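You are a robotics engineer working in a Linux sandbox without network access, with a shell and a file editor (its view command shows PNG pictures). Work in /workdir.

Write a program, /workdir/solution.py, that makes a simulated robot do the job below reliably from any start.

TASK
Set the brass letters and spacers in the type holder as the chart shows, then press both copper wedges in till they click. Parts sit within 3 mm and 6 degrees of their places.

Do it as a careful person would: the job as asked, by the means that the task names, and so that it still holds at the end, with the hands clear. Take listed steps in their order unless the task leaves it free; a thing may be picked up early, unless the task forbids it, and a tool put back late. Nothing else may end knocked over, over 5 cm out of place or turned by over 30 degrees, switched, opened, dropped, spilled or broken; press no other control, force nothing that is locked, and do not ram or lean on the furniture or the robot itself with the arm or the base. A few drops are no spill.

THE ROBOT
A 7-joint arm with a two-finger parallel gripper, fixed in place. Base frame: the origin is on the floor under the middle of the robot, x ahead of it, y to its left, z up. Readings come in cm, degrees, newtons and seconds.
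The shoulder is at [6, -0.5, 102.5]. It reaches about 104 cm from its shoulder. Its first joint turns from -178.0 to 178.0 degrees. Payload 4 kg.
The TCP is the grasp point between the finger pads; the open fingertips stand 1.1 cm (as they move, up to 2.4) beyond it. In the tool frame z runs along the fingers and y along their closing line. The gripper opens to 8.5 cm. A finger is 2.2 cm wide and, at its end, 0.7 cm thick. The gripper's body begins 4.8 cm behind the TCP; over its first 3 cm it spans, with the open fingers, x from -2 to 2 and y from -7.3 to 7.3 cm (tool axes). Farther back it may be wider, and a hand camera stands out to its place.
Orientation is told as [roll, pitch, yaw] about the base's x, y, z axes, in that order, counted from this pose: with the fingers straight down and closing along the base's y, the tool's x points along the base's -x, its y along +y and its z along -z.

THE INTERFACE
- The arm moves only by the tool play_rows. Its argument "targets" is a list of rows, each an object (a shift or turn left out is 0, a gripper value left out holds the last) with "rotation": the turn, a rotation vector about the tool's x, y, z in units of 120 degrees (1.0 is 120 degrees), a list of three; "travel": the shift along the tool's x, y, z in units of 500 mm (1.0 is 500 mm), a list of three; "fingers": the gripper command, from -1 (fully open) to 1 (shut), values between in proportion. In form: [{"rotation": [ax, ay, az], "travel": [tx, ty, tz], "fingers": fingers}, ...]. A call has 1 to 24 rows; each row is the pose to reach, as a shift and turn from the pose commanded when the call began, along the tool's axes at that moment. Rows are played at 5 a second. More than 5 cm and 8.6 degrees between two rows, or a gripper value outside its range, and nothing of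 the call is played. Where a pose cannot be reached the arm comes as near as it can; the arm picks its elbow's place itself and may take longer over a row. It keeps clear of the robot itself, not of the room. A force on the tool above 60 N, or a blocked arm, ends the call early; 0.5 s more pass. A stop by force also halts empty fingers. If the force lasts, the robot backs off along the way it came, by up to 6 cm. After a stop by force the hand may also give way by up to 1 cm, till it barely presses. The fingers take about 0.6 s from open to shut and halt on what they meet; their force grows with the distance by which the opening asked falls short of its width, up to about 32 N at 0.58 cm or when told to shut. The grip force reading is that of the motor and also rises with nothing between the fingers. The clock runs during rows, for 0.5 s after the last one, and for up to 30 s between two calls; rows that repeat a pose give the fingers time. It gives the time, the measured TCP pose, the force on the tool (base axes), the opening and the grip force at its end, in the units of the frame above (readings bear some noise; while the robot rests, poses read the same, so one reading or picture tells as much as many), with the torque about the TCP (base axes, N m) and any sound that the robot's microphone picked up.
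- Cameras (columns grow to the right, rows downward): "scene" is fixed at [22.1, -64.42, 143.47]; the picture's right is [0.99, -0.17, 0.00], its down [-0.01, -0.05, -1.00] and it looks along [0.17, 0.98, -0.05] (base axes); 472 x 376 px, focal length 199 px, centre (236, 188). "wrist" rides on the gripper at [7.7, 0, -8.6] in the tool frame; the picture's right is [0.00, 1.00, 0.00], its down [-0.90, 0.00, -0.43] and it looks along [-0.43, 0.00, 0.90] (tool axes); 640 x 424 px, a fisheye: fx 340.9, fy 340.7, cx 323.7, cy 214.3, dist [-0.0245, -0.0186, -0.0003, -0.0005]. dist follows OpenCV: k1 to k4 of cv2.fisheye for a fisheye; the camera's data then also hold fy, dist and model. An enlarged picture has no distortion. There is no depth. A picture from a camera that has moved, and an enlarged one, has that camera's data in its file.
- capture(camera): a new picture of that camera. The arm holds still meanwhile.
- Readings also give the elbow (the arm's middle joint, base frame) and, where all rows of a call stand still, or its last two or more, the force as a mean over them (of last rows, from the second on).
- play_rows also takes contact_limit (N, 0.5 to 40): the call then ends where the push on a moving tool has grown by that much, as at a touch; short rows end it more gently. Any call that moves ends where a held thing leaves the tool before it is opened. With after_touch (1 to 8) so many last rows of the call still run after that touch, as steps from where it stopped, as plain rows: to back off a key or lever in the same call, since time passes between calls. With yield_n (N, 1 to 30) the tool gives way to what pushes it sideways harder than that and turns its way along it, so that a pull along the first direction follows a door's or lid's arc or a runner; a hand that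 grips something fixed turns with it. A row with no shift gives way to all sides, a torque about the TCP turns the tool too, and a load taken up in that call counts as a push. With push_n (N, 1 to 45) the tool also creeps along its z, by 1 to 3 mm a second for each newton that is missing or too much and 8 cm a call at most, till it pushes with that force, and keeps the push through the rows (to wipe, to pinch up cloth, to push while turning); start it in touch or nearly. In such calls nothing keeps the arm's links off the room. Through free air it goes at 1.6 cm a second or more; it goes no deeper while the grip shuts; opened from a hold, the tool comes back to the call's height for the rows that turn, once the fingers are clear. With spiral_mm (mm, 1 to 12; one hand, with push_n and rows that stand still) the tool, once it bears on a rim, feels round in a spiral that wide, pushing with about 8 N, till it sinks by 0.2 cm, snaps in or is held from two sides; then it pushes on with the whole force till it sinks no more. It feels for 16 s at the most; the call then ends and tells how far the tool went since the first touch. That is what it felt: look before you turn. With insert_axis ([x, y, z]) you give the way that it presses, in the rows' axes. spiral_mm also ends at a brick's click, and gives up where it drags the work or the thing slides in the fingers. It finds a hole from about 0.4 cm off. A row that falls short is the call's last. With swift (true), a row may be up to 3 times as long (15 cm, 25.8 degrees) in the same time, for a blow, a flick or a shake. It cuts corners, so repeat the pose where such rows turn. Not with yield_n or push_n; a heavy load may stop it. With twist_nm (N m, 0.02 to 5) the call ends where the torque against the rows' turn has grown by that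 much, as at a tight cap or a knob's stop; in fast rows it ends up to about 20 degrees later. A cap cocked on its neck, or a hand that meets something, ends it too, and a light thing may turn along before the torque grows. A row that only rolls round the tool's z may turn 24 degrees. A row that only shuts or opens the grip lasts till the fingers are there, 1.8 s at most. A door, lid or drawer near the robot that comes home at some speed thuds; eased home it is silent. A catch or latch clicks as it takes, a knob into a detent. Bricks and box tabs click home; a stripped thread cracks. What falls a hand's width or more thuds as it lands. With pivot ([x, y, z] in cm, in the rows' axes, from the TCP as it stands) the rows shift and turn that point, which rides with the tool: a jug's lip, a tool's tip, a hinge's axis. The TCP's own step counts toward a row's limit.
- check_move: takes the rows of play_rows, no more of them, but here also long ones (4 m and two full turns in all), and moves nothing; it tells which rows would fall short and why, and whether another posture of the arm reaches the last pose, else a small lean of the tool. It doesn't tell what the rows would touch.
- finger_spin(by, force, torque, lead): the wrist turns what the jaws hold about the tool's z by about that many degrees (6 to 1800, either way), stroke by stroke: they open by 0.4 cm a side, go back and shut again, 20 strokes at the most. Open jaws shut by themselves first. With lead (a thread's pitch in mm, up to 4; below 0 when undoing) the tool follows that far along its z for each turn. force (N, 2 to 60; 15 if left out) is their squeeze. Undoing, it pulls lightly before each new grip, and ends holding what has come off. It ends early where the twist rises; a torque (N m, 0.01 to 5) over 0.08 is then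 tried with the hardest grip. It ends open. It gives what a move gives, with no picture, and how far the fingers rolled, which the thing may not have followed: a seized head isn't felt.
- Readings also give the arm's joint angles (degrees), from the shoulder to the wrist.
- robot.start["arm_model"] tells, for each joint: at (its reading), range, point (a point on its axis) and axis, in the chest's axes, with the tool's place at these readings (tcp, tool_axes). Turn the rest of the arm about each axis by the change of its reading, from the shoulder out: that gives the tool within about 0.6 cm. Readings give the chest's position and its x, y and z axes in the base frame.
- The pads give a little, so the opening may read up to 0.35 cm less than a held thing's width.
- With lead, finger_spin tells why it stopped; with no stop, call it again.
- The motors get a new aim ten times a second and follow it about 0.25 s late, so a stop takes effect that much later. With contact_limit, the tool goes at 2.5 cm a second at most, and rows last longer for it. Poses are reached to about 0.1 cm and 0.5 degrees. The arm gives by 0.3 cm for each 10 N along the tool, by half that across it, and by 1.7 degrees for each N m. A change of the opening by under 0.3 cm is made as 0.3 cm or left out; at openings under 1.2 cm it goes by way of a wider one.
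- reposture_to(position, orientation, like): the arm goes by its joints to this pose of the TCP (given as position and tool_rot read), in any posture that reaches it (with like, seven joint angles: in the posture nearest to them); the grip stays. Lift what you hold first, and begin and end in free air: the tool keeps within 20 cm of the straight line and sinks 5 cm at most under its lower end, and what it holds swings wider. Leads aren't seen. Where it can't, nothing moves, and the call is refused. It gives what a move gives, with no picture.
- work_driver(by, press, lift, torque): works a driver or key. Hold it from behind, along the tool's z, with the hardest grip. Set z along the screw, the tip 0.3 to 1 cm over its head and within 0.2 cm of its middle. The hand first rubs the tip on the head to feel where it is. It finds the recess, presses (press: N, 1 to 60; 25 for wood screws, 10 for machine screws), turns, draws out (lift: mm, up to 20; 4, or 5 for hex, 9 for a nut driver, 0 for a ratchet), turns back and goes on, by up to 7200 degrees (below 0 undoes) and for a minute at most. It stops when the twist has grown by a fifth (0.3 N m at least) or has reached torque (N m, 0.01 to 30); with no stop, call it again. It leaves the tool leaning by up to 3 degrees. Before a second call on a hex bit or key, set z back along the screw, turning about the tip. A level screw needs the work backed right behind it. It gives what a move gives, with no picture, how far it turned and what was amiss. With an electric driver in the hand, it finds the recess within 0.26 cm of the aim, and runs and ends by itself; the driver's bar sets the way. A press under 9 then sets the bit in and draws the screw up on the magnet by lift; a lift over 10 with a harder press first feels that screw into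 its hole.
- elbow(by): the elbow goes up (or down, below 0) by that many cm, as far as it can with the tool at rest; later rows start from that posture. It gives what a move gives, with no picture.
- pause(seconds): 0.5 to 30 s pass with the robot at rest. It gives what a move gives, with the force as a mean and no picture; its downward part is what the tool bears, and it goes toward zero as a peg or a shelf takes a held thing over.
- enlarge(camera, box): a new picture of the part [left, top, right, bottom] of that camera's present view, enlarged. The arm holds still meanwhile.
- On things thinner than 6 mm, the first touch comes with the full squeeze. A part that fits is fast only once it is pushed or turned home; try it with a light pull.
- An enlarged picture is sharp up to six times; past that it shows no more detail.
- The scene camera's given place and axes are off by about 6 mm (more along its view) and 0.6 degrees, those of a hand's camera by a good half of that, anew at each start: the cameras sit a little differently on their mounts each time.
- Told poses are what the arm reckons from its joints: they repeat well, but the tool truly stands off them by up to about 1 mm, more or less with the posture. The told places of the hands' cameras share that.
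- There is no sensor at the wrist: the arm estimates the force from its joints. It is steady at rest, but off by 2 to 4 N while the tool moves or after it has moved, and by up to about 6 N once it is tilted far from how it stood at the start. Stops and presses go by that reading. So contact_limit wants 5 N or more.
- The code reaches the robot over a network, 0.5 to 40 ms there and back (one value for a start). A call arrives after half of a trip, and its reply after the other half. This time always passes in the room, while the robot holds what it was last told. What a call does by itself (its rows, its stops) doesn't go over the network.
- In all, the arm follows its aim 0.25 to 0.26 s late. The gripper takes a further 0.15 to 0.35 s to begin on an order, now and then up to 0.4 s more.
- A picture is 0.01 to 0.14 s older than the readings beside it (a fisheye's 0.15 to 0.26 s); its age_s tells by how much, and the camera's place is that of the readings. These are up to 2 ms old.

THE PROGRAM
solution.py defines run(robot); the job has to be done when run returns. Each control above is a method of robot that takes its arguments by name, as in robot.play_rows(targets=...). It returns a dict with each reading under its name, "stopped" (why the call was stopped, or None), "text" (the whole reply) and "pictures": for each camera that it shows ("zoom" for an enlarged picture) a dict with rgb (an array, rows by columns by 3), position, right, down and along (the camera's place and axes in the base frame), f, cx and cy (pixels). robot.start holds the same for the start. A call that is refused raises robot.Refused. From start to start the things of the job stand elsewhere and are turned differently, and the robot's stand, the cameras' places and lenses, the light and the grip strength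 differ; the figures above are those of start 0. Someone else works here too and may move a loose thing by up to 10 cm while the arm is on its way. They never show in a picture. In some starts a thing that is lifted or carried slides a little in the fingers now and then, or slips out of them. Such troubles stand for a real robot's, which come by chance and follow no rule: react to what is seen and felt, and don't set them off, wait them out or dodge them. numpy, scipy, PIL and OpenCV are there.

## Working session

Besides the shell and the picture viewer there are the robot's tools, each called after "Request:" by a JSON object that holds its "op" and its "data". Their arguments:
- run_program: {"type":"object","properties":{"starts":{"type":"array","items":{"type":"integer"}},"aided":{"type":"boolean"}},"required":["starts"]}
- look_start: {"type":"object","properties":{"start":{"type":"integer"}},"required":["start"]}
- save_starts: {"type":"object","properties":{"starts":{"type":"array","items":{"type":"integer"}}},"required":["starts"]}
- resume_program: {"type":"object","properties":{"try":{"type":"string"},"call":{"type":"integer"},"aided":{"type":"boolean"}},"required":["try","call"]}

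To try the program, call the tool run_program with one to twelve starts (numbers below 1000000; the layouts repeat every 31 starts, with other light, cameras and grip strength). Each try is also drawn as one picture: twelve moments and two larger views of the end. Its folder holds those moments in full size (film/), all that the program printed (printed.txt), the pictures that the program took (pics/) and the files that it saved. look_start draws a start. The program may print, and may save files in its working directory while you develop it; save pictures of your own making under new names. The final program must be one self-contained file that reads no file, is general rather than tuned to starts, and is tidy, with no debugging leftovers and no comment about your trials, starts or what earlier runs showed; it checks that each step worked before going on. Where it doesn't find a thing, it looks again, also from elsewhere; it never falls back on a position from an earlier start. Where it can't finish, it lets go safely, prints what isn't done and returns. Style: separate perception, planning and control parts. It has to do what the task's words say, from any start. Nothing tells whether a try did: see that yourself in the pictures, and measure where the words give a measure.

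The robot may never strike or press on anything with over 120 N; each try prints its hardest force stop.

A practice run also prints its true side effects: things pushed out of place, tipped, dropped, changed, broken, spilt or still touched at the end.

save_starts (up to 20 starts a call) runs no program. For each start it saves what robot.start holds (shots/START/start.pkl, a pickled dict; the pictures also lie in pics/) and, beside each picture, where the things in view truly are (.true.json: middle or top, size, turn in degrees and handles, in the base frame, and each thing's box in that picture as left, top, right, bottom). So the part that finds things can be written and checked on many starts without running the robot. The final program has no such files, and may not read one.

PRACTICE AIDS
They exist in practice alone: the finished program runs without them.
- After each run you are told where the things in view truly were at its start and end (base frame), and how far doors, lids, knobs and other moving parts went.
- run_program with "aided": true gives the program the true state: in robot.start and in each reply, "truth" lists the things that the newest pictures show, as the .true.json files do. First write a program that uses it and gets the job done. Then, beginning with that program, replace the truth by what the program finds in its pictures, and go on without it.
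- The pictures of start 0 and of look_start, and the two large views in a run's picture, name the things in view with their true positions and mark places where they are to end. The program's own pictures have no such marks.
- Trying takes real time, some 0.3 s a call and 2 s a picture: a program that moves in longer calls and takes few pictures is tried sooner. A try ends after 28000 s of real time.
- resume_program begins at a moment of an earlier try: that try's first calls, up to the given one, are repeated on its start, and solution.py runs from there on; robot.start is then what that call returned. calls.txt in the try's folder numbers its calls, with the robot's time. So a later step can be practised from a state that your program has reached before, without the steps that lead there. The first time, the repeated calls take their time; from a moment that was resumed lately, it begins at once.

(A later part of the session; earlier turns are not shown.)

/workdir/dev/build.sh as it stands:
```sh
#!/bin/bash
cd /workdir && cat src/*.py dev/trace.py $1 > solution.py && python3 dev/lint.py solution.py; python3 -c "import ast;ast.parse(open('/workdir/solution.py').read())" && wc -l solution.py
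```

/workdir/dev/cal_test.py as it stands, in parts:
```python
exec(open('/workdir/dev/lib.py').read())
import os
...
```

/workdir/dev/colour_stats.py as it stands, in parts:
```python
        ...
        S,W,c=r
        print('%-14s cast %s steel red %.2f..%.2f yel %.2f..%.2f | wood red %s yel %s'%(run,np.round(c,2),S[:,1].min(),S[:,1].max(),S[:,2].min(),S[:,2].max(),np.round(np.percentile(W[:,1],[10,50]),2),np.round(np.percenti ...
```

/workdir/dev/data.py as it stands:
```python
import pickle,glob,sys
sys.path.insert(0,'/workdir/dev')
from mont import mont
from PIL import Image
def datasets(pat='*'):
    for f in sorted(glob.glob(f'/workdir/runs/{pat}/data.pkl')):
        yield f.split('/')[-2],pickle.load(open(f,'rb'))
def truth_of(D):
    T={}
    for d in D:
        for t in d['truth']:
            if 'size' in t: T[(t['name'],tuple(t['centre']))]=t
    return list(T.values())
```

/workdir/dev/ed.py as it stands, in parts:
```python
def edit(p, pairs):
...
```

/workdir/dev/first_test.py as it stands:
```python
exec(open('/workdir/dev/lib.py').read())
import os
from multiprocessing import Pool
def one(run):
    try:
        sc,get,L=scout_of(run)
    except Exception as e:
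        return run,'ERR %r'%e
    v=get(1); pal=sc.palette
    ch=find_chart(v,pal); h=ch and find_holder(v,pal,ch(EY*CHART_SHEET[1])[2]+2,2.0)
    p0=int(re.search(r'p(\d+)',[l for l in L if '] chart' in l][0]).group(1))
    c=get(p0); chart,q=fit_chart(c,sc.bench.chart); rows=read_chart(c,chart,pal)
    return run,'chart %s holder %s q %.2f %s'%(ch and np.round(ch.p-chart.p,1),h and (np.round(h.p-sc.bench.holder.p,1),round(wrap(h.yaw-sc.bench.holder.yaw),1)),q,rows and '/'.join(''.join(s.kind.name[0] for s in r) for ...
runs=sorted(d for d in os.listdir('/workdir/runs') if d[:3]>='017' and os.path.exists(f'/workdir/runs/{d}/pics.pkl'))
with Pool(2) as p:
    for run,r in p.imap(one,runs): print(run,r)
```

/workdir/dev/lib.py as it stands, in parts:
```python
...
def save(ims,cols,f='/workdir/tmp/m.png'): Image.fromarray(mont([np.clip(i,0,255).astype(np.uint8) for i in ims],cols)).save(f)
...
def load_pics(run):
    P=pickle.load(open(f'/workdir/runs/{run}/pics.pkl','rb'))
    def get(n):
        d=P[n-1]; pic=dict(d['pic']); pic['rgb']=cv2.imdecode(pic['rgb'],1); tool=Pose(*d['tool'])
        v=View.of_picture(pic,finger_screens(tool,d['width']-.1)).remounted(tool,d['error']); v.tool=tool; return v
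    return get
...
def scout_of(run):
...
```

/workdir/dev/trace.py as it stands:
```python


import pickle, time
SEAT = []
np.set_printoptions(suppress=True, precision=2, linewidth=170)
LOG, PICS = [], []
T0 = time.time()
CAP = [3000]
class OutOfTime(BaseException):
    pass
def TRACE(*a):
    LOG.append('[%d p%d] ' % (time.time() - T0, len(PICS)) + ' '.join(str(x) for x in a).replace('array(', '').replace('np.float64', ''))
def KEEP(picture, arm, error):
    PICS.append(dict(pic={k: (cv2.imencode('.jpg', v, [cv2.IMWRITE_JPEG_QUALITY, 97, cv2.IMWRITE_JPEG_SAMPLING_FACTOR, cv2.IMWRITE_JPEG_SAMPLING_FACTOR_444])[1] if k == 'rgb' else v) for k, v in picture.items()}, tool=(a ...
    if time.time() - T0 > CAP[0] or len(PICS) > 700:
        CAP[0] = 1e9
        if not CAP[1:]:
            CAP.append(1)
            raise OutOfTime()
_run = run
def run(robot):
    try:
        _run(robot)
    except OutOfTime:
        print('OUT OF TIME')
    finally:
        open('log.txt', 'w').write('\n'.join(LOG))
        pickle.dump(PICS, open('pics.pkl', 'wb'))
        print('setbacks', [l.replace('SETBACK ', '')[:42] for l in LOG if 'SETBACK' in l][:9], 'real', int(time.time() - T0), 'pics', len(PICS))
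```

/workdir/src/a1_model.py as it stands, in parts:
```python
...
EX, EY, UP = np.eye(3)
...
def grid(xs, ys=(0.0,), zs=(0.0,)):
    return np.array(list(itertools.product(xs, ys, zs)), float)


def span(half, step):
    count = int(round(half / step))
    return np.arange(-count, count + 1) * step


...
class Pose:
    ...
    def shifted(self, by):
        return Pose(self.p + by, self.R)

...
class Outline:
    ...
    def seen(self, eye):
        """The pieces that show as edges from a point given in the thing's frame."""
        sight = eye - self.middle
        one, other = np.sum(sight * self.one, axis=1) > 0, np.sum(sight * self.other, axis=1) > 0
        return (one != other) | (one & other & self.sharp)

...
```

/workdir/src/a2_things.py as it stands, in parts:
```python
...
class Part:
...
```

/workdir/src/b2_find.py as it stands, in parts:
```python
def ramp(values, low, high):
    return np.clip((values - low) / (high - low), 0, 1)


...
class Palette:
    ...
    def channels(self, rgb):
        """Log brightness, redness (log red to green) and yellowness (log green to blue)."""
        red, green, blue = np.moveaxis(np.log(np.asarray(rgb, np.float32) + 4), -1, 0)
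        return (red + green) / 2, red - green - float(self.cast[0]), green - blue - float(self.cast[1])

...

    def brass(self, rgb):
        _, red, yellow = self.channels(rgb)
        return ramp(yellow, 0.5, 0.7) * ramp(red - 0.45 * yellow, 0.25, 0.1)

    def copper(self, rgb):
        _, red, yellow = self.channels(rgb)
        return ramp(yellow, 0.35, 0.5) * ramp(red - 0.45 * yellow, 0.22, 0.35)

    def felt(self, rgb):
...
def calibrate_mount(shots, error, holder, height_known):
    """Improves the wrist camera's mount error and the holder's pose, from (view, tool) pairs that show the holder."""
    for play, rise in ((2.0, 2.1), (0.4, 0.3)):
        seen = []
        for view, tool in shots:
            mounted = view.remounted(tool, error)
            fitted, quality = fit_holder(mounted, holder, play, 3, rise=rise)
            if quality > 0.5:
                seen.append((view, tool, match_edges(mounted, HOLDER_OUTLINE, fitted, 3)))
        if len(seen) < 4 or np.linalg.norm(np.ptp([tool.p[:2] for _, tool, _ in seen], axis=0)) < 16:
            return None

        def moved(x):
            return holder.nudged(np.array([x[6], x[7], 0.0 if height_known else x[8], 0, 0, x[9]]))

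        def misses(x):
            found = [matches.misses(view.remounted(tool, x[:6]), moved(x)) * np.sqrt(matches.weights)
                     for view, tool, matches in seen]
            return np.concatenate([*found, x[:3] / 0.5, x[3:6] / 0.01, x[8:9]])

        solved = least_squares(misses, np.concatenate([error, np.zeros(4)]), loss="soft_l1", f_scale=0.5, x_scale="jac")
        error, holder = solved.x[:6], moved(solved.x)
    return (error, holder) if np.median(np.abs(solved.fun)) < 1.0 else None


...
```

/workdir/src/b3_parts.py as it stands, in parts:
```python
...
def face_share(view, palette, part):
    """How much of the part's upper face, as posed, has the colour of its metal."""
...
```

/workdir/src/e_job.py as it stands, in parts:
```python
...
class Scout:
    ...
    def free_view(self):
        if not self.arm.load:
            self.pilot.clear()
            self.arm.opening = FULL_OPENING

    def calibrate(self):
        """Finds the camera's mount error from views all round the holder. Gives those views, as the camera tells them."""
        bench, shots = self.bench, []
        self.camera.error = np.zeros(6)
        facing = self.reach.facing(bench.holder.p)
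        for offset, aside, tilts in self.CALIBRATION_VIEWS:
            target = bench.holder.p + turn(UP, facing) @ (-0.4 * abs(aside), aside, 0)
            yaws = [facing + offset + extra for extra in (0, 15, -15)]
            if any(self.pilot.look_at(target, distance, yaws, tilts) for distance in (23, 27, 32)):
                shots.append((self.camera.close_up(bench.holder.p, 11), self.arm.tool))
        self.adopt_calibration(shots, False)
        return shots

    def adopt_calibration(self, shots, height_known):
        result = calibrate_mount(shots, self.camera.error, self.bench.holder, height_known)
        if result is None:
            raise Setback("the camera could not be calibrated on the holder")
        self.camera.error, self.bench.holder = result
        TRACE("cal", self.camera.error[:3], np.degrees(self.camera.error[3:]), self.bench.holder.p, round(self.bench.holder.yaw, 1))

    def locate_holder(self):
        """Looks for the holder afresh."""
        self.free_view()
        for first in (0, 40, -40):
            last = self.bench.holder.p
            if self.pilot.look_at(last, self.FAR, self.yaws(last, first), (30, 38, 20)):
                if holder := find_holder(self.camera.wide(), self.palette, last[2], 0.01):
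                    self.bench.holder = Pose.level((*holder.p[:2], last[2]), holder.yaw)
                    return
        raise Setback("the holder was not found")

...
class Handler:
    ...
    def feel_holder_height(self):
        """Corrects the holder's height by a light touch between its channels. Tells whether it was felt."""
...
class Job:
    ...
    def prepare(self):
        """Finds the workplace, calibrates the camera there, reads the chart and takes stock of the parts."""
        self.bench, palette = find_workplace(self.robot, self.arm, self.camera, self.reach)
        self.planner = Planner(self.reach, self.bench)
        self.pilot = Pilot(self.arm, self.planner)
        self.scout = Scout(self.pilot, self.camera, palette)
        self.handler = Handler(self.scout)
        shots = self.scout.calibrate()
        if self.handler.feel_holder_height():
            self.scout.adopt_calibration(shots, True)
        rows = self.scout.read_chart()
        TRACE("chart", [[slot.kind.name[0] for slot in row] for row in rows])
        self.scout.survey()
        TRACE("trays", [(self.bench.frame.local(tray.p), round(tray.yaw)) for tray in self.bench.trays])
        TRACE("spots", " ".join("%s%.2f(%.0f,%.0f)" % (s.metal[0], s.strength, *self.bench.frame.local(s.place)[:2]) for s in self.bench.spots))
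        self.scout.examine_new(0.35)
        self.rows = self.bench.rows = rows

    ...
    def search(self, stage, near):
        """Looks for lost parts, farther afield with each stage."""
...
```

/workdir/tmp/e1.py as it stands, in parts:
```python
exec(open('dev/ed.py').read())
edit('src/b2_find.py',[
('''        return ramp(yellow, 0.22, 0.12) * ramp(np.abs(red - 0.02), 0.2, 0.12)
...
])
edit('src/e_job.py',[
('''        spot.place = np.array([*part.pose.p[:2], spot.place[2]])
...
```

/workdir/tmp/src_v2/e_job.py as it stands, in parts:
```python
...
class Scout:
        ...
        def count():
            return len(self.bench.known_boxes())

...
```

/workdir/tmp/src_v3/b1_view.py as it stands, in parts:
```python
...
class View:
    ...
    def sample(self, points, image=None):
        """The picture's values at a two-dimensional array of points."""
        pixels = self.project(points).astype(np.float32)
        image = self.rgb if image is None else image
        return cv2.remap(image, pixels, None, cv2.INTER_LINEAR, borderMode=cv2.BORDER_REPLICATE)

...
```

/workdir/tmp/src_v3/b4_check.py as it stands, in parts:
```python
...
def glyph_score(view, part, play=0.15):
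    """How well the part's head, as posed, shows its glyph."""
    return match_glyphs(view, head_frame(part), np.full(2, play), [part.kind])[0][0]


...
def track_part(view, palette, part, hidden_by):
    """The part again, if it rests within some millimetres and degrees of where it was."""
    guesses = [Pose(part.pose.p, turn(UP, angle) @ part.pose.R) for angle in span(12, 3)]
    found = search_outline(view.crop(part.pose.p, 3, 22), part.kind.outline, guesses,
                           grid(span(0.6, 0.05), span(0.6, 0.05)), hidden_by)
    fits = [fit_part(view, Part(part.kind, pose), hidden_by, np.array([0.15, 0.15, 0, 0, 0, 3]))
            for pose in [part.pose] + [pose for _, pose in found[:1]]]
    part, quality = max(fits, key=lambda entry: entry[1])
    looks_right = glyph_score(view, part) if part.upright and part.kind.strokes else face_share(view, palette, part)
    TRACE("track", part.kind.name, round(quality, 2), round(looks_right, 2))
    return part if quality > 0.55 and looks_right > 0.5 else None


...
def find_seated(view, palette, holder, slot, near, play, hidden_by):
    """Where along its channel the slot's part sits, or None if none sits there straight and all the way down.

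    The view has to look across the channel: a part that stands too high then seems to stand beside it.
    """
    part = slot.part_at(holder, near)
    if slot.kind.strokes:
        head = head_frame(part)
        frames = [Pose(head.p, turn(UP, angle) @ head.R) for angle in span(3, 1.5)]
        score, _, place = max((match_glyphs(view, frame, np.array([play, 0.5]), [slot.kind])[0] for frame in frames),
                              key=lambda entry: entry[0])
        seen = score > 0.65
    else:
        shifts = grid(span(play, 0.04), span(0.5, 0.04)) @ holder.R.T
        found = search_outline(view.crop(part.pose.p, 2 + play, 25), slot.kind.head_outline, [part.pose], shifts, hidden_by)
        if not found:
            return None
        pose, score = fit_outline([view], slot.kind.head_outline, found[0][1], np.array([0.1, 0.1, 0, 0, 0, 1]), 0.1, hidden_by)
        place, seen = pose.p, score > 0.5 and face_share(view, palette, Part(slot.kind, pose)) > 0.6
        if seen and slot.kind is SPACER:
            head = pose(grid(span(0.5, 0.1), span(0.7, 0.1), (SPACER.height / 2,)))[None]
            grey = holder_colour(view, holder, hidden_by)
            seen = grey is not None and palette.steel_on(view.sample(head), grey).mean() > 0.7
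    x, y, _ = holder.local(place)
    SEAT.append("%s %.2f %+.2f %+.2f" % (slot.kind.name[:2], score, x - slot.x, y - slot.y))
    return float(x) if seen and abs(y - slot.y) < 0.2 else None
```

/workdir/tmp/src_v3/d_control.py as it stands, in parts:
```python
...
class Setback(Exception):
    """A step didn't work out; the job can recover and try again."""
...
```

```bash
cd /workdir && python3 - <<'E'
exec(open('dev/ed.py').read())
edit('src/b2_find.py',[
('''            if quality > 0.5:
                seen.append''','''            if quality > 0.62:
                seen.append'''),
])
edit('src/e_job.py',[
('''Gives those views, as the camera tells them."""
        bench, shots = self.bench, []
''','''Gives those views and the holder's pose in them."""
        bench, shots = self.bench, []
        self.free_view()
'''),
(('''        self.adopt_calibration(shots, False)''','''    def locate_holder(self):'''),
'''        result = calibrate_mount(shots, self.camera.error, bench.holder, False)
        if result is None:
            raise Setback("the camera could not be calibrated on the holder")
        self.camera.error, bench.holder = result
        TRACE("cal", self.camera.error[:3], np.degrees(self.camera.error[3:]), self.bench.holder.p, round(self.bench.holder.yaw, 1))
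        return shots, bench.holder

    def refine_calibration(self, shots, holder):
        """Fits the mount error again, now that the holder's height is known. It may have been moved since those views."""
        holder = holder.shifted(UP * (self.bench.holder.p[2] - holder.p[2]))
        if result := calibrate_mount(shots, self.camera.error, holder, True):
            self.camera.error = result[0]
        TRACE("cal", self.camera.error[:3], np.degrees(self.camera.error[3:]), self.bench.holder.p, round(self.bench.holder.yaw, 1))

'''),
('''        shots = self.scout.calibrate()
        if self.handler.feel_holder_height():
            self.scout.adopt_calibration(shots, True)
''','''        shots, holder = self.scout.calibrate()
        if self.handler.feel_holder_height():
            self.scout.refine_calibration(shots, holder)
'''),
])
E
for s in 125 127 129 130 131; do echo == $s; grep -B3 -A6 "SETBACK" runs/022_start$s/log.txt | grep -v "\] holder 0.[789]\|  head" | cut -c1-150 | head -36; done
```

```text
== 125
[178 p52] gone steel [-41.78 -28.49   1.4 ] 0.61
[178 p52] move spacer [44.95 44.22 89.53] open 3.4 [-201.   -0.] None
[182 p53] track spacer 0.19 0.0
[182 p53] SETBACK a part is no longer where it was
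[192 p55] gone steel [ 5.61 -8.55  1.4 ] 0.72
[192 p55] move spacer [53.75 27.31 90.03] open 3.4 [-204.   -0.] None
[195 p56] track spacer 0.89 1.0
[208 p58] held spacer steady 0.74 slid 0.91 [-0.06  0.    0.01] 1.4
[220 p58] in spacer 0 0 0 left 0.04
== 127
[169 p50] move spacer [41.72 32.98 89.49] open 3.4 [-135.   -0.] None
[173 p51] track spacer 0.88 1.0
[182 p51]    > 145.1 stopped in row 12: the held thing left the tool; the commanded pose is now the measured one
[182 p51] SETBACK a part slipped out of the fingers
[188 p53] seat sp 0.71 +0.34 +0.36 | sp 0.50 +0.35 -0.41
[193 p55] exam1 steel 0.6 [ -2.15 -15.69   1.4 ] 0.88
[211 p58]   tumbled spacer [40.97 45.78 91.45] [-0.  0.  1.] 0.87
[212 p58] exam steel 0.6 [ -3.15 -16.69   1.4 ] ('spacer', [40.98, 45.79, 91.48]), (1.0), 98) 0.87 False
--
[251 p62] move D [38.77 64.89 89.59] open 3.1 [-156.   15.] ([30.04, 54.34, 89.59]), [-24.,  15.]))
[254 p63] track D 0.87 0.87
[262 p63]    > 216.9 stopped in row 6: the held thing left the tool; the commanded pose is now the measured one
[262 p63] SETBACK a part slipped out of the fingers
[268 p65] seat sp 0.92 +0.02 +0.02 | D 0.17 +1.25 +0.15 | sp 0.45 +0.35 -0.41
[276 p67] exam brass 0.62 [-15.72  -7.47   1.4 ] ('D', [37.76, 60.16, 89.24]), (0.0), -158) 0.87 False
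[277 p67] move D [77.64 29.89 89.59] open 2.9 [-172.   25.] ([56.51, 29.9 , 90.09]), [-59.,  25.]))
[284 p68] track D 0.87 0.89
--
[649 p106] move D [30.1  54.38 89.58] open 3.4 [-204.   -0.] None
[654 p107] track D 0.82 0.85
[662 p107]    > 597.7 stopped in row 5: the held thing left the tool; the commanded pose is now the measured one
[662 p107] SETBACK a part slipped out of the fingers
[669 p109] seat sp 0.78 +0.03 +0.03 | D 0.83 +0.04 +0.06 | N 0.89 +0.09 +0.06 | A 0.90 +0.04 +0.06 | H 0.92 +0.02 +0.06 | sp 0.92 +0.04 -0.02 | we 0.6
[676 p111] exam brass 0.64 [-15.32 -16.01   1.4 ] ('D', [32.  , 53.61, 89.23]), (0.0), 59) 0.81 False
[683 p113] exam1 steel 0.38 [-12.38 -11.13   1.4 ] 0.54
[690 p115] gone steel [-12.38 -11.13   1.4 ] 0.38
== 129
[441 p77] track spacer 0.89 1.0
[452 p79] held spacer steady 0.65 slid 0.85 [-0.89 -0.   -0.35] 0.9
[452 p79] SETBACK a part has slid too far in the fingers
[453 p80] held spacer steady 0.85 slid 0.86 [0. 0. 0.] 0.0
[461 p80] down 1.31
[468 p81] seat sp 0.87 +0.02 +0.03 | D 0.86 +0.09 +0.06 | N 0.93 +0.05 +0.06 | A 0.92 +0.05 +0.06 | H 0.90 +0.04 +0.00 | sp 0.92 +0.04 +0.02 | we 0.60
[473 p83] exam steel 1.0 [-15.93 -18.65   1.4 ] ('spacer', [29.55, 52.35, 89.45]), (1.0), 126) 0.88 False
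== 130
[806 p116] move wedge [16.73 53.29 89.97] open 3.4 [-192.   -0.] None
[812 p117] track wedge 0.92 0.41
[812 p117] SETBACK a part is no longer where it was
[819 p119] exam copper 1.0 [-30.44 -17.11   1.4 ] ('wedge', [16.73, 53.31, 89.97]), (1.0), 168) 0.94 False
[819 p119] move wedge [16.73 53.31 89.97] open 3.4 [-192.   -0.] None
[825 p120] track wedge 0.93 0.71
[840 p122] held wedge steady 0.66 slid 0.92 [-0.09  0.    0.24] 1.2
== 131
[1009 p145] move wedge [59.14 15.1  90.01] open 3.4 [-254.   -0.] None
[1014 p146] track wedge 0.91 1.0
[1022 p146]    > 921.2 stopped in row 6: the held thing left the tool; the commanded pose is now the measured one
[1022 p146] SETBACK a part slipped out of the fingers
[1032 p149] exam copper 0.73 [ 22.06 -15.67   1.4 ] ('wedge', [54.96, 17.12, 89.81]), (-0.0), 47) 0.93 False
[1032 p149] move wedge [54.96 17.12 89.81] open 3.4 [-223.  -33.] ([54.96, 17.14, 90.01]), [-71.,  57.]))
[1036 p150] track wedge 0.94 0.81
[1060 p150] down 0.97
[1066 p152] exam copper 1.0 [ 22.21 -15.71   1.4 ] ('wedge', [54.95, 17.09, 90.01]), (1.0), 109) 0.93 False
```

```bash
cd /workdir && cat > dev/colour2.py <<'E'
exec(open('/workdir/dev/lib.py').read())
import sys,os
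from multiprocessing import Pool
def one(run):
    try: sc,get,L=scout_of(run)
    except Exception as e: return run,None
    out={'wedge':[], 'brass':[]}; last=None
    for l in L:
        m=re.search(r'\] move (\w+) \[([^\]]*)\]',l)
        if m: last=(m.group(1),np.array([float(x) for x in m.group(2).split()]))
        if '] track wedge' in l and last:
            n=int(re.search(r'p(\d+)',l).group(1)); v=get(n)
            top=last[1]+UP*(0.8 if (last[1][2]-sc.bench.floor)%0.5>0.2 and (last[1][2]-sc.bench.floor)%0.5<0.4 else 1.0)
            pts=(top+grid(span(.4,.1),span(.4,.1)))[None]
            rgb=v.sample(pts)[0]; c=np.stack(sc.palette.channels(rgb),-1).mean(0)
            out['wedge'].append((n,*rgb.mean(0),c[1],c[2],c[1]-.45*c[2],sc.palette.copper(rgb).mean()))
    return run,out
runs=sorted(d for d in os.listdir('/workdir/runs') if d[:3]>='021')
with Pool(2) as p:
    for run,r in p.imap(one,runs):
        if r and r['wedge']:
            W=np.array(r['wedge']); w=W[np.argmin(W[:,6])]
            print(run,'n',len(W),'yel %.2f..%.2f'%(W[:,5].min(),W[:,5].max()),'r-.45y %.2f..%.2f'%(W[:,6].min(),W[:,6].max()),'worst',np.round(w,2))
E
python3 dev/colour2.py; python3 - <<'E'
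exec(open('/workdir/dev/lib.py').read())
get=load_pics('022_start130'); save([cv2.resize(get(n).rgb,(400,400)) for n in (117,119,120)],3)
E
```

```text
021_start62 n 5 yel 0.51..0.62 r-.45y 0.37..0.48 worst [168.   230.31 130.2   76.5    0.6    0.51   0.37   1.  ]
021_start64 n 4 yel 0.53..0.70 r-.45y 0.46..0.48 worst [207.   204.8  103.46  57.91   0.7    0.53   0.46   1.  ]
021_start66 n 5 yel 0.53..0.70 r-.45y 0.40..0.47 worst [223.   220.18 117.36  68.01   0.64   0.53   0.4    1.  ]
021_start71 n 11 yel 0.52..0.81 r-.45y 0.41..0.48 worst [199.   223.62 110.58  62.75   0.66   0.55   0.41   1.  ]
021_start73 n 6 yel 0.49..0.65 r-.45y 0.41..0.47 worst [235.   229.63 121.51  69.82   0.65   0.55   0.41   1.  ]
022_start125 n 4 yel 0.52..0.61 r-.45y 0.41..0.47 worst [147.   218.75 118.1   67.85   0.65   0.55   0.41   1.  ]
022_start126 n 5 yel 0.52..0.69 r-.45y 0.43..0.47 worst [157.   229.27 118.29  68.01   0.67   0.54   0.43   1.  ]
022_start127 n 5 yel 0.51..0.67 r-.45y 0.45..0.48 worst [173.   201.69 103.31  65.     0.68   0.51   0.45   1.  ]
022_start128 n 5 yel 0.52..0.71 r-.45y 0.40..0.46 worst [120.   216.3  117.9   71.09   0.63   0.52   0.4    0.99]
022_start129 n 5 yel 0.52..0.61 r-.45y 0.41..0.48 worst [134.   240.33 128.    74.15   0.65   0.53   0.41   1.  ]
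022_start130 n 7 yel 0.47..0.69 r-.45y 0.28..0.48 worst [117.   254.56 156.96  98.44   0.5    0.47   0.28   0.4 ]
022_start131 n 7 yel 0.50..0.73 r-.45y 0.36..0.49 worst [133.   233.53 135.04  81.34   0.58   0.5    0.36   0.96]
022_start132 n 6 yel 0.49..0.79 r-.45y 0.31..0.48 worst [124.   253.78 149.58  90.71   0.53   0.49   0.31   0.6 ]
022_start133 n 5 yel 0.48..0.78 r-.45y 0.34..0.46 worst [161.   246.05 144.99  90.04   0.56   0.48   0.34   0.79]
022_start134 n 5 yel 0.51..0.71 r-.45y 0.45..0.48 worst [136.   218.41 112.61  66.66   0.67   0.51   0.45   0.97]
022_start135 n 6 yel 0.53..0.65 r-.45y 0.41..0.46 worst [128.   207.86 112.37  63.61   0.65   0.54   0.41   1.  ]
```

View /workdir/tmp/m.png

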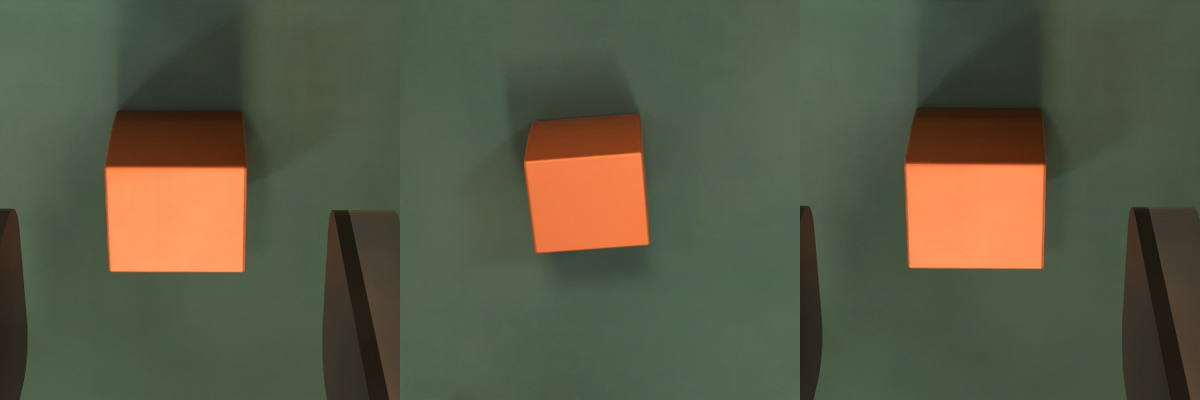

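```bash
cd /workdir && python3 - <<'E'
exec(open('dev/ed.py').read())
edit('src/b2_find.py',[
('''    def brass(self, rgb):
        _, red, yellow = self.channels(rgb)
        return ramp(yellow, 0.5, 0.7) * ramp(red - 0.45 * yellow, 0.25, 0.1)

    def copper(self, rgb):
        _, red, yellow = self.channels(rgb)
        return ramp(yellow, 0.35, 0.5) * ramp(red - 0.45 * yellow, 0.22, 0.35)
''','''    def warmth(self, rgb):
        """Yellowness, and redness beyond what goes with it. Both are made up for the paleness of colours in glare."""
        _, red, yellow = self.channels(rgb)
        glare = ramp(np.asarray(rgb)[..., 0], 215, 252)
        return yellow + 0.07 * glare, red - 0.45 * yellow + 0.12 * glare

    def brass(self, rgb):
        yellow, red = self.warmth(rgb)
        return ramp(yellow, 0.5, 0.7) * ramp(red, 0.25, 0.1)

    def copper(self, rgb):
        yellow, red = self.warmth(rgb)
        return ramp(yellow, 0.35, 0.5) * ramp(red, 0.22, 0.35)
'''),
])
edit('src/b4_check.py',[
('''    looks_right = glyph_score(view, part) if part.upright and part.kind.strokes else face_share(view, palette, part)
    TRACE("track", part.kind.name, round(quality, 2), round(looks_right, 2))
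    return part if quality > 0.55 and looks_right > 0.5 else None
''','''    looks_right = glyph_score(view, part) > 0.5 if part.upright and part.kind.strokes else face_share(view, palette, part) > 0.3
    TRACE("track", part.kind.name, round(quality, 2), round(face_share(view, palette, part), 2), looks_right)
    return part if quality > 0.55 and looks_right else None
'''),
('''face_share(view, palette, Part(slot.kind, pose)) > 0.6''','''face_share(view, palette, Part(slot.kind, pose)) > 0.4'''),
])
E
python3 dev/colour2.py | cut -c1-140 | tail -7; python3 dev/first_test.py | cut -c1-110 | tail -12; grep -h "\] track" runs/022*/log.txt | awk '{k=($4=="wedge"||$4=="spacer")?$4:"letter"; if(!(k in q)||$5<q[k])q[k]=$5; if($6>0.1 && (!(k in l)||$6<l[k]))l[k]=$6} END{for(k in q)print k,q[k],l[k]}'
cat > dev/seat_stats.py <<'E'
import sys,glob,re,collections
D=collections.defaultdict(list)
for f in sorted(glob.glob('/workdir/runs/%s*/log.txt'%sys.argv[1])):
    L=[l for l in open(f) if '] seat ' in l and l.count('|')>=12]
    if not L: continue
    for e in L[-1].split('] seat ')[1].split('|'):
        k,s,x,y=e.split(); D[k].append((float(s),float(x),float(y)))
for k,v in D.items(): print(k,len(v),'score min %.2f'%min(a[0] for a in v),'x %.2f..%.2f'%(min(a[1] for a in v),max(a[1] for a in v)),'y %.2f..%.2f'%(min(a[2] for a in v),max(a[2] for a in v)))
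E
python3 dev/seat_stats.py 022
```

```text
022_start129 n 5 yel 0.52..0.61 r-.45y 0.41..0.48 worst [134.   240.33 128.    74.15   0.65   0.53   0.41   1.  ]
022_start130 n 7 yel 0.47..0.69 r-.45y 0.28..0.48 worst [117.   254.56 156.96  98.44   0.5    0.47   0.28   1.  ]
022_start131 n 7 yel 0.50..0.73 r-.45y 0.36..0.49 worst [133.   233.53 135.04  81.34   0.58   0.5    0.36   1.  ]
022_start132 n 6 yel 0.49..0.79 r-.45y 0.31..0.48 worst [124.   253.78 149.58  90.71   0.53   0.49   0.31   1.  ]
022_start133 n 5 yel 0.48..0.78 r-.45y 0.34..0.46 worst [161.   246.05 144.99  90.04   0.56   0.48   0.34   1.  ]
022_start134 n 5 yel 0.51..0.71 r-.45y 0.45..0.48 worst [136.   218.41 112.61  66.66   0.67   0.51   0.45   0.98]
022_start135 n 6 yel 0.53..0.65 r-.45y 0.41..0.46 worst [128.   207.86 112.37  63.61   0.65   0.54   0.41   1.  ]
022_start124 ERR IndexError('list index out of range')
022_start125 chart [ 0.1 -0.2  0. ] holder (array([ 0.1, -0.1, -0.3]), -0.5) q 0.65 sDNAHsw/sEDAMsw
022_start126 chart [0.3 0.2 0. ] holder (array([-1.3,  1.5, -0.2]), 0.5) q 0.67 sDNAHsw/sEDAMsw
022_start127 chart [-0.2  0.2  0. ] holder (array([-0.2,  0. , -0.2]), 0.2) q 0.66 sDNAHsw/sEDAMsw
022_start128 chart [-0.2 -0.3 -0. ] holder (array([-0.2, -0.3,  0.1]), -0.2) q 0.67 sDNAHsw/sEDAMsw
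022_start129 chart [0.6 0.3 0.1] holder (array([ 0.4,  0.2, -0.2]), 0.5) q 0.71 sDNAHsw/sEDAMsw
022_start130 chart [-0.1  0.   0.9] holder (array([-0.2,  0.2,  0.7]), -0.3) q 0.64 sDNAHsw/sEDAMsw
022_start131 chart [0.5 0.1 0.4] holder (array([ 0.3, -1.1,  0.2]), -0.1) q 0.69 sDNAHsw/sEDAMsw
022_start132 chart [ 0.1  0.1 -0.6] holder (array([ 0. ,  0.2, -0.7]), -0.6) q 0.72 sDNAHsw/sEDAMsw
022_start133 chart [ 0.6 -0.1 -0. ] holder None q 0.69 sDNAHsw/sEDAMsw
022_start134 chart [ 0.1 -0.  -0.7] holder (array([ 0.,  0., -1.]), -0.2) q 0.67 sDNAHsw/sEDAMsw
022_start135 chart [0.5 0.1 1.1] holder (array([0.4, 0.2, 0.7]), -0.0) q 0.66 sDNAHsw/sEDAMsw
wedge 0.86 0.41
spacer 0.19 0.99
letter 0.74 0.77
sp 44 score min 0.79 x -0.06..0.09 y -0.03..0.03
D 22 score min 0.82 x 0.00..0.08 y 0.00..0.06
N 11 score min 0.90 x 0.01..0.07 y 0.06..0.06
A 22 score min 0.88 x -0.03..0.06 y 0.06..0.13
H 11 score min 0.89 x 0.00..0.06 y 0.00..0.06
we 22 score min 0.64 x 0.04..0.13 y -0.03..-0.00
E 11 score min 0.80 x -0.00..0.05 y -0.00..0.06
M 11 score min 0.86 x -0.02..0.06 y 0.06..0.12
```

```bash
cd /workdir && python3 dev/drag_test.py 7 2>&1 | cut -c1-200 | tail -8; dev/build.sh dev/inject.py
```

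```text
unused globals []
unknown attrs ['Refused', 'capture', 'choice', 'default_rng', 'enlarge', 'equations', 'fun', 'integers', 'neighbors', 'normal', 'play_rows', 'reposture_to', 'simplices', 'start', 'time', 'uniform', 'write']
unused attrs []
2553 solution.py
```

Request:
{"op": "run_program", "data": {"starts": [124,69,64,66,96,98]}}

```text
start 124: the program ran to its end; ended at 1361 s after 764 calls; force stops 0; side effects: none; picture: runs/023_start124/film.png
truly, at the start (base frame, cm): type holder middle [38.4, 40.5, 89.5], turned -47.0 degrees; spacer middle [19.4, 56.6, 90.0], turned -5.0 degrees; letter d block middle [15.6, 69.1, 89.7], turned 50.0 degrees; letter n block middle [67.5, 16.6, 90.2], turned -125.0 degrees; letter a block middle [15.4, 49.9, 89.7], turned -113.0 degrees; letter h block middle [49.1, 30.9, 89.7], turned -87.0 degrees; spacer middle [52.8, 31.2, 89.2], turned 149.0 degrees; spacer middle [37.1, 31.6, 89.5], turned 46.0 degrees; letter e block middle [15.2, 74.4, 89.7], turned 70.0 degrees; letter d block middle [58.1, 7.6, 89.7], turned -136.0 degrees; letter a block middle [28.3, 37.9, 89.7], turned 74.0 degrees; letter m block middle [42.0, 23.9, 89.7], turned -44.0 degrees; spacer middle [66.2, 20.2, 90.0], turned -138.0 degrees; copper wedge middle [28.0, 71.5, 89.3], turned 5.0 degrees; copper wedge middle [73.8, 20.2, 89.3], turned -44.0 degrees; letter o block middle [26.5, 53.3, 90.2], turned 133.0 degrees
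truly, at the end (base frame, cm): type holder middle [38.4, 40.5, 89.5], turned -47.0 degrees; spacer middle [30.5, 45.8, 90.5], turned -47.0 degrees; letter d block middle [34.6, 47.7, 90.7], turned -47.0 degrees; letter n block middle [35.8, 46.5, 90.7], turned -47.0 degrees; letter a block middle [33.6, 42.5, 90.7], turned -47.0 degrees; letter h block middle [38.3, 43.8, 90.7], turned -47.0 degrees; spacer middle [36.2, 39.8, 90.5], turned 133.0 degrees; spacer middle [33.7, 48.8, 90.5], turned -47.0 degrees; letter e block middle [31.4, 44.8, 90.7], turned -47.0 degrees; letter d block middle [32.4, 43.8, 90.7], turned -47.0 degrees; letter a block middle [37.1, 45.1, 90.7], turned -47.0 degrees; letter m block middle [35.0, 41.1, 90.7], turned -47.0 degrees; spacer middle [39.3, 42.7, 90.5], turned 132.0 degrees; copper wedge middle [40.4, 41.5, 90.5], turned 133.0 degrees; copper wedge middle [37.2, 38.6, 90.5], turned -47.0 degrees; letter o block middle [26.5, 53.3, 90.2], turned 133.0 degrees
truly, parts that move: gauge lift key slides from 0 (shut) to 16 (open) mm: -0 at the start, -0 to -0 on the way, -0 at the end; gauge foot slides from 0 (shut) to 16 (open) mm: -0 at the start, -0 to -0 on the way, -0 at the end; top drawer slides from 0 (shut) to 475 (open) mm: 0 at the start, 0 to 0 on the way, 0 at the end; lever punch ram slides from 0 (shut) to 36 (open) mm: -0 at the start, -0 to -0 on the way, -0 at the end; second drawer slides from 0 (shut) to 475 (open) mm: 0 at the start, 0 to 0 on the way, 0 at the end; hot stamping press ram slides from 0 (shut) to 65 (open) mm: -0 at the start, -0 to -0 on the way, -0 at the end; lever punch lever turns from 0 (shut) to 90 (open) degrees: -0 at the start, -0 to -0 on the way, -0 at the end; hot press switch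 turns from 0 (shut) to 50 (open) degrees: -0 at the start, -0 to -0 on the way, -0 at the end
Both rows are set and both wedges have clicked.
setbacks ['[439 p77] a part slipped out of the finger', '[488 p84] a part slipped out of the finger', '[517 p89] a part slipped out of the finger', '[701 p111] a part slipped out of the finge', '[767 p121] a part slipped out of the finge', '[1044 p160] a part slipped out of the fing'] real 1379 pics 200

start 69: the program ran to its end; ended at 1663 s after 852 calls; force stops 0; side effects: none; picture: runs/023_start69/film.png
truly, at the start (base frame, cm): type holder middle [33.3, 33.4, 89.5], turned -93.0 degrees; spacer middle [21.8, 69.2, 89.5], turned -173.0 degrees; letter d block middle [9.8, 60.7, 89.7], turned 35.0 degrees; letter n block middle [47.2, 27.9, 89.7], turned 95.0 degrees; letter a block middle [17.8, 39.5, 89.7], turned -103.0 degrees; letter h block middle [68.9, 19.6, 89.7], turned -102.0 degrees; spacer middle [61.0, 12.4, 90.0], turned -29.0 degrees; spacer middle [45.6, 11.5, 89.5], turned -9.0 degrees; letter e block middle [1.2, 59.4, 89.7], turned -123.0 degrees; letter d block middle [43.8, 21.0, 89.7], turned 169.0 degrees; letter a block middle [51.0, 31.1, 89.7], turned 18.0 degrees; letter m block middle [30.0, 59.9, 89.7], turned 28.0 degrees; spacer middle [66.5, 9.0, 89.5], turned -152.0 degrees; copper wedge middle [34.6, 57.3, 89.3], turned 33.0 degrees; copper wedge middle [72.2, 16.7, 89.3], turned 7.0 degrees; type tray middle [56.0, 16.4, 88.9], turned -45.0 degrees
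truly, at the end (base frame, cm): type holder middle [33.3, 33.4, 89.5], turned -93.0 degrees; spacer middle [30.9, 29.6, 89.5], turned 87.0 degrees; copper wedge middle [34.6, 57.3, 89.3], turned 33.0 degrees; copper wedge middle [72.2, 16.7, 89.3], turned 7.0 degrees; type tray middle [56.0, 16.4, 88.9], turned -45.0 degrees; letter l block middle [55.4, 23.7, 90.2], turned -49.0 degrees; belt end blank middle [74.8, 36.7, 88.7], turned -42.0 degrees; setting chart middle [56.1, 39.2, 94.1], turned -45.0 degrees; burnisher switch middle [81.5, 42.6, 95.6], turned to -0.0 degrees (shut 0.0, open 50.0)
truly, parts that move: gauge lift key slides from 0 (shut) to 16 (open) mm: -0 at the start, -0 to -0 on the way, -0 at the end; gauge foot slides from 0 (shut) to 16 (open) mm: -0 at the start, -0 to -0 on the way, -0 at the end; lever punch ram slides from 0 (shut) to 36 (open) mm: -0 at the start, -0 to -0 on the way, -0 at the end; top drawer slides from 0 (shut) to 475 (open) mm: 0 at the start, 0 to 0 on the way, 0 at the end; hot press switch turns from 0 (shut) to 50 (open) degrees: -0 at the start, -0 to -0 on the way, -0 at the end; temperature dial turns from 0 (shut) to 120 (open) degrees: 0 at the start, 0 to 0 on the way, 0 at the end; hot stamping press ram slides from 0 (shut) to 65 (open) mm: -0 at the start, -0 to -0 on the way, -0 at the end; burnisher switch turns from 0 (shut) to 50 (open) degrees: -0 at the start, -0 to -0 on the way, -0 at the end
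Not done: wedge of row 1 is not set; the wedge of row 1 has not clicked; spacer of row 2 is not set; wedge of row 2 is not set; the wedge of row 2 has not clicked
setbacks ['[250 p55] a part slipped out of the finger', '[277 p60] a part slipped out of the finger', '[503 p87] a part slipped out of the finger', '[644 p104] a part slipped out of the finge', "[761 p115] the fingers didn't close on the", '[1181 p199] a part is no longer where it w', "[1440 p256] the fingers didn't close on th"] real 1719 pics 317

start 64: the program ran to its end; ended at 1396 s after 796 calls; force stops 0; side effects: none; picture: runs/023_start64/film.png
truly, at the start (base frame, cm): type holder middle [47.9, 37.6, 89.5], turned -45.0 degrees; spacer middle [31.7, 49.9, 90.0], turned 166.0 degrees; letter d block middle [46.0, 56.4, 89.7], turned -62.0 degrees; letter n block middle [59.2, 23.1, 90.2], turned 115.0 degrees; letter h block middle [51.8, 24.2, 89.7], turned 54.0 degrees; spacer middle [58.7, 28.3, 89.5], turned 42.0 degrees; letter a block middle [27.4, 52.3, 90.2], turned 112.0 degrees; letter m block middle [32.7, 44.1, 89.7], turned 130.0 degrees; spacer middle [53.3, 42.7, 89.5], turned -56.0 degrees; copper wedge middle [38.2, 34.7, 89.3], turned -107.0 degrees; copper wedge middle [54.0, 17.4, 89.3], turned 46.0 degrees; type tray middle [66.6, 20.0, 88.9], turned -45.0 degrees; letter l block middle [66.0, 27.2, 90.2], turned -49.0 degrees
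truly, at the end (base frame, cm): type holder middle [47.9, 37.7, 89.5], turned -45.0 degrees; spacer middle [45.7, 36.9, 90.5], turned 135.0 degrees; letter d block middle [43.9, 44.8, 90.7], turned -45.0 degrees; letter n block middle [45.0, 43.6, 90.7], turned 135.0 degrees; letter a block middle [46.4, 42.3, 90.7], turned -45.0 degrees; letter h block middle [47.6, 41.0, 90.7], turned 135.0 degrees; spacer middle [48.7, 39.9, 90.5], turned -45.0 degrees; spacer middle [39.8, 42.7, 90.5], turned 135.0 degrees; letter e block middle [40.7, 41.8, 90.7], turned -45.0 degrees; letter d block middle [41.8, 40.8, 90.7], turned -45.0 degrees; letter a block middle [43.0, 39.6, 90.7], turned -45.0 degrees; letter m block middle [44.4, 38.1, 90.7], turned -45.0 degrees; spacer middle [42.8, 45.8, 90.5], turned -45.0 degrees; copper wedge middle [49.8, 38.8, 90.5], turned 135.0 degrees; copper wedge middle [46.8, 35.8, 90.5], turned -45.0 degrees; letter o block middle [33.6, 53.3, 90.2], turned 133.0 degrees
truly, parts that move: gauge lift key slides from 0 (shut) to 16 (open) mm: -0 at the start, -0 to -0 on the way, -0 at the end; gauge foot slides from 0 (shut) to 16 (open) mm: -0 at the start, -0 to -0 on the way, -0 at the end; top drawer slides from 0 (shut) to 475 (open) mm: 0 at the start, 0 to 0 on the way, 0 at the end; second drawer slides from 0 (shut) to 475 (open) mm: 0 at the start, 0 to 0 on the way, 0 at the end; lever punch ram slides from 0 (shut) to 36 (open) mm: -0 at the start, -0 to -0 on the way, -0 at the end; temperature dial turns from 0 (shut) to 120 (open) degrees: 0 at the start, 0 to 0 on the way, 0 at the end; lever punch lever turns from 0 (shut) to 90 (open) degrees: -0 at the start, -0 to -0 on the way, -0 at the end; hot stamping press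 ram slides from 0 (shut) to 65 (open) mm: -0 at the start, -0 to -0 on the way, -0 at the end
Both rows are set and both wedges have clicked.
setbacks ['[279 p68] a part has slid too far in the f', '[286 p69] again a part slipped out of the ', '[286 p69] a part slipped out of the finger', '[430 p84] a part slipped out of the finger', '[477 p91] a part slipped out of the finger', '[517 p95] a part slipped out of the finger', '[602 p106] a part slipped out of the finge', '[755 p125] a part slipped out of the finge', '[872 p140] a part slipped out of the finge'] real 1414 pics 205

start 66: the program ran to its end; ended at 1318 s after 755 calls; force stops 0; side effects: none; picture: runs/023_start66/film.png
truly, at the start (base frame, cm): type holder middle [28.7, 37.5, 89.5], turned -29.0 degrees; letter n block middle [59.1, 16.0, 89.7], turned 146.0 degrees; letter a block middle [17.3, 63.9, 89.7], turned -118.0 degrees; letter h block middle [28.6, 23.7, 89.7], turned 163.0 degrees; spacer middle [41.9, 24.3, 90.0], turned 163.0 degrees; spacer middle [46.4, 11.2, 90.0], turned -112.0 degrees; letter d block middle [24.3, 28.0, 89.7], turned 65.0 degrees; letter a block middle [12.4, 60.4, 90.2], turned 123.0 degrees; letter m block middle [13.4, 66.9, 89.7], turned -114.0 degrees; spacer middle [60.6, 25.0, 89.5], turned 8.0 degrees; copper wedge middle [18.0, 32.7, 89.3], turned 58.0 degrees; copper wedge middle [46.2, 17.3, 89.8], turned 146.0 degrees; type tray middle [45.4, 19.9, 88.9], turned -45.0 degrees; letter l block middle [44.8, 27.2, 90.2], turned -49.0 degrees; setting chart middle [45.5, 42.7, 94.1], turned -45.0 degrees
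truly, at the end (base frame, cm): type holder middle [28.7, 37.5, 89.5], turned -29.0 degrees; spacer middle [28.9, 39.8, 90.5], turned 151.0 degrees; letter d block middle [22.0, 38.7, 90.7], turned -29.0 degrees; letter n block middle [24.3, 42.4, 90.7], turned 151.0 degrees; letter a block middle [23.5, 37.9, 90.7], turned -29.0 degrees; letter h block middle [27.5, 40.6, 90.7], turned 151.0 degrees; spacer middle [21.6, 43.9, 90.5], turned -29.0 degrees; spacer middle [19.5, 40.1, 90.5], turned -29.0 degrees; letter e block middle [20.7, 39.4, 90.7], turned -29.0 degrees; letter d block middle [22.9, 43.2, 90.7], turned -29.0 degrees; letter a block middle [26.0, 41.5, 90.7], turned -29.0 degrees; letter m block middle [25.3, 36.9, 90.7], turned -29.0 degrees; spacer middle [26.8, 36.0, 90.5], turned -29.0 degrees; copper wedge middle [30.3, 39.1, 90.5], turned 151.0 degrees; copper wedge middle [28.2, 35.3, 90.5], turned -29.0 degrees; letter o block middle [11.9, 52.3, 90.2], turned 135.0 degrees
truly, parts that move: hot stamping press ram slides from 0 (shut) to 65 (open) mm: -0 at the start, -0 to -0 on the way, -0 at the end; gauge lift key slides from 0 (shut) to 16 (open) mm: -0 at the start, -0 to -0 on the way, -0 at the end; gauge foot slides from 0 (shut) to 16 (open) mm: -0 at the start, -0 to -0 on the way, -0 at the end; top drawer slides from 0 (shut) to 475 (open) mm: 0 at the start, 0 to 0 on the way, 0 at the end; second drawer slides from 0 (shut) to 475 (open) mm: 0 at the start, 0 to 0 on the way, 0 at the end; lever punch ram slides from 0 (shut) to 36 (open) mm: -0 at the start, -0 to -0 on the way, -0 at the end; lever punch lever turns from 0 (shut) to 90 (open) degrees: -0 at the start, -0 to -0 on the way, -0 at the end; burnishing wheel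 turns from 0 (shut) to 360 (open) degrees: 0 at the start, 0 to 0 on the way, 0 at the end
Both rows are set and both wedges have clicked.
setbacks ['[254 p58] a part slipped out of the finger', '[358 p71] a part slipped out of the finger', '[392 p79] a part has slid too far in the f', '[483 p88] a part slipped out of the finger', '[530 p95] a part slipped out of the finger', '[626 p106] a part slipped out of the finge', '[672 p111] a part slipped out of the finge', '[908 p149] a part has slid too far in the '] real 1377 pics 201

start 96: the program ran to its end; ended at 1288 s after 757 calls; force stops 0; side effects: none; picture: runs/023_start96/film.png
truly, at the start (base frame, cm): type holder middle [43.2, 45.0, 89.5], turned -44.0 degrees; spacer middle [8.9, 63.0, 89.5], turned 135.0 degrees; letter d block middle [38.7, 64.9, 89.7], turned -66.0 degrees; letter n block middle [52.8, 19.4, 89.7], turned 175.0 degrees; letter a block middle [35.2, 72.4, 89.7], turned 69.0 degrees; letter h block middle [50.8, 29.9, 90.2], turned 18.0 degrees; spacer middle [41.7, 33.0, 89.5], turned -135.0 degrees; spacer middle [60.8, 28.2, 90.0], turned -17.0 degrees; letter e block middle [39.4, 36.9, 89.7], turned -129.0 degrees; letter d block middle [77.6, 29.9, 89.7], turned -172.0 degrees; letter a block middle [35.9, 38.7, 89.7], turned 66.0 degrees; letter m block middle [14.4, 59.8, 89.7], turned -4.0 degrees; spacer middle [56.3, 23.6, 90.0], turned 137.0 degrees; copper wedge middle [25.7, 51.1, 89.3], turned 161.0 degrees; copper wedge middle [44.9, 26.7, 89.3], turned 163.0 degrees; letter l block middle [58.9, 34.3, 90.2], turned -49.0 degrees
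truly, at the end (base frame, cm): type holder middle [43.2, 45.0, 89.5], turned -44.0 degrees; spacer middle [38.1, 53.0, 90.5], turned 136.0 degrees; letter d block middle [37.1, 48.0, 90.7], turned -44.0 degrees; letter n block middle [40.3, 50.9, 90.7], turned 136.0 degrees; letter a block middle [38.3, 46.8, 90.7], turned -44.0 degrees; letter h block middle [42.9, 48.3, 90.7], turned -44.0 degrees; spacer middle [41.0, 44.1, 90.5], turned 136.0 degrees; spacer middle [44.0, 47.3, 90.5], turned -44.0 degrees; letter e block middle [36.0, 49.0, 90.7], turned -44.0 degrees; letter d block middle [39.1, 52.0, 90.7], turned -44.0 degrees; letter a block middle [41.6, 49.6, 90.7], turned -44.0 degrees; letter m block middle [39.7, 45.4, 90.7], turned -44.0 degrees; spacer middle [35.1, 50.0, 90.5], turned 136.0 degrees; copper wedge middle [45.1, 46.1, 90.5], turned 136.0 degrees; copper wedge middle [42.1, 43.1, 90.5], turned 136.0 degrees; setting chart middle [59.7, 49.8, 94.1], turned -45.0 degrees
truly, parts that move: hot stamping press lever turns from 0 (shut) to 90 (open) degrees: -0 at the start, -0 to -0 on the way, -0 at the end; gauge lift key slides from 0 (shut) to 16 (open) mm: -0 at the start, -0 to -0 on the way, -0 at the end; gauge foot slides from 0 (shut) to 16 (open) mm: -0 at the start, -0 to -0 on the way, -0 at the end; top drawer slides from 0 (shut) to 475 (open) mm: 0 at the start, 0 to 0 on the way, 0 at the end; lever punch ram slides from 0 (shut) to 36 (open) mm: -0 at the start, -0 to -0 on the way, -0 at the end; hot stamping press ram slides from 0 (shut) to 65 (open) mm: -0 at the start, -0 to -0 on the way, -0 at the end; burnishing wheel turns from 0 (shut) to 360 (open) degrees: 0 at the start, 0 to 0 on the way, 0 at the end; temperature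 dial turns from 0 (shut) to 120 (open) degrees: 0 at the start, 0 to 0 on the way, 0 at the end
Both rows are set and both wedges have clicked.
setbacks ['[181 p51] a part slipped out of the finger', '[281 p64] a part slipped out of the finger', '[468 p85] a part slipped out of the finger', '[648 p109] a part has slid too far in the ', '[756 p124] a part slipped out of the finge', '[855 p141] a part slipped out of the finge', '[911 p151] a part slipped out of the finge'] real 1308 pics 203

start 98: the program ran to its end; ended at 1417 s after 788 calls; force stops 0; side effects: none; picture: runs/023_start98/film.png
truly, at the start (base frame, cm): type holder middle [40.9, 44.7, 89.5], turned -45.0 degrees; spacer middle [37.3, 58.3, 89.5], turned 74.0 degrees; letter d block middle [30.4, 44.1, 89.7], turned 145.0 degrees; letter n block middle [41.4, 32.0, 89.7], turned -130.0 degrees; letter a block middle [19.2, 52.5, 89.7], turned 102.0 degrees; letter h block middle [52.5, 42.5, 89.7], turned -46.0 degrees; spacer middle [39.0, 36.3, 89.5], turned -55.0 degrees; spacer middle [69.2, 26.3, 90.0], turned -165.0 degrees; letter e block middle [31.7, 71.3, 89.7], turned 71.0 degrees; letter d block middle [46.4, 49.7, 89.7], turned -86.0 degrees; letter a block middle [42.6, 65.6, 89.7], turned -6.0 degrees; letter m block middle [14.3, 71.7, 89.7], turned 40.0 degrees; spacer middle [59.8, 30.1, 90.0], turned 79.0 degrees; copper wedge middle [8.7, 76.9, 89.3], turned -34.0 degrees; copper wedge middle [53.3, 27.4, 89.8], turned 54.0 degrees; letter o block middle [26.5, 60.3, 90.2], turned 133.0 degrees
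truly, at the end (base frame, cm): type holder middle [40.9, 44.7, 89.5], turned -45.0 degrees; spacer middle [35.8, 52.8, 90.5], turned -45.0 degrees; letter d block middle [34.8, 47.8, 90.7], turned -45.0 degrees; letter n block middle [38.0, 50.6, 90.7], turned 135.0 degrees; letter a block middle [39.3, 49.3, 90.7], turned -45.0 degrees; letter h block middle [40.6, 48.0, 90.7], turned -45.0 degrees; spacer middle [41.7, 47.0, 90.5], turned -45.0 degrees; spacer middle [38.7, 43.9, 90.5], turned -45.0 degrees; letter e block middle [33.7, 48.8, 90.7], turned -45.0 degrees; letter d block middle [36.9, 51.8, 90.7], turned -45.0 degrees; letter a block middle [36.0, 46.6, 90.7], turned -45.0 degrees; letter m block middle [37.4, 45.1, 90.7], turned -45.0 degrees; spacer middle [32.8, 49.8, 90.5], turned 135.0 degrees; copper wedge middle [39.8, 42.8, 90.5], turned 135.0 degrees; copper wedge middle [42.8, 45.8, 90.5], turned -45.0 degrees; letter o block middle [26.5, 60.3, 90.2], turned 133.0 degrees
Both rows are set and both wedges have clicked.
setbacks ['[349 p65] a part slipped out of the finger', '[428 p74] a part slipped out of the finger', '[547 p89] a part slipped out of the finger', '[605 p98] a part slipped out of the finger', '[648 p105] a part slipped out of the finge', '[683 p110] a part slipped out of the finge', '[905 p134] a part is no longer where it wa', '[931 p137] something is in the way where a'] real 1459 pics 200
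```

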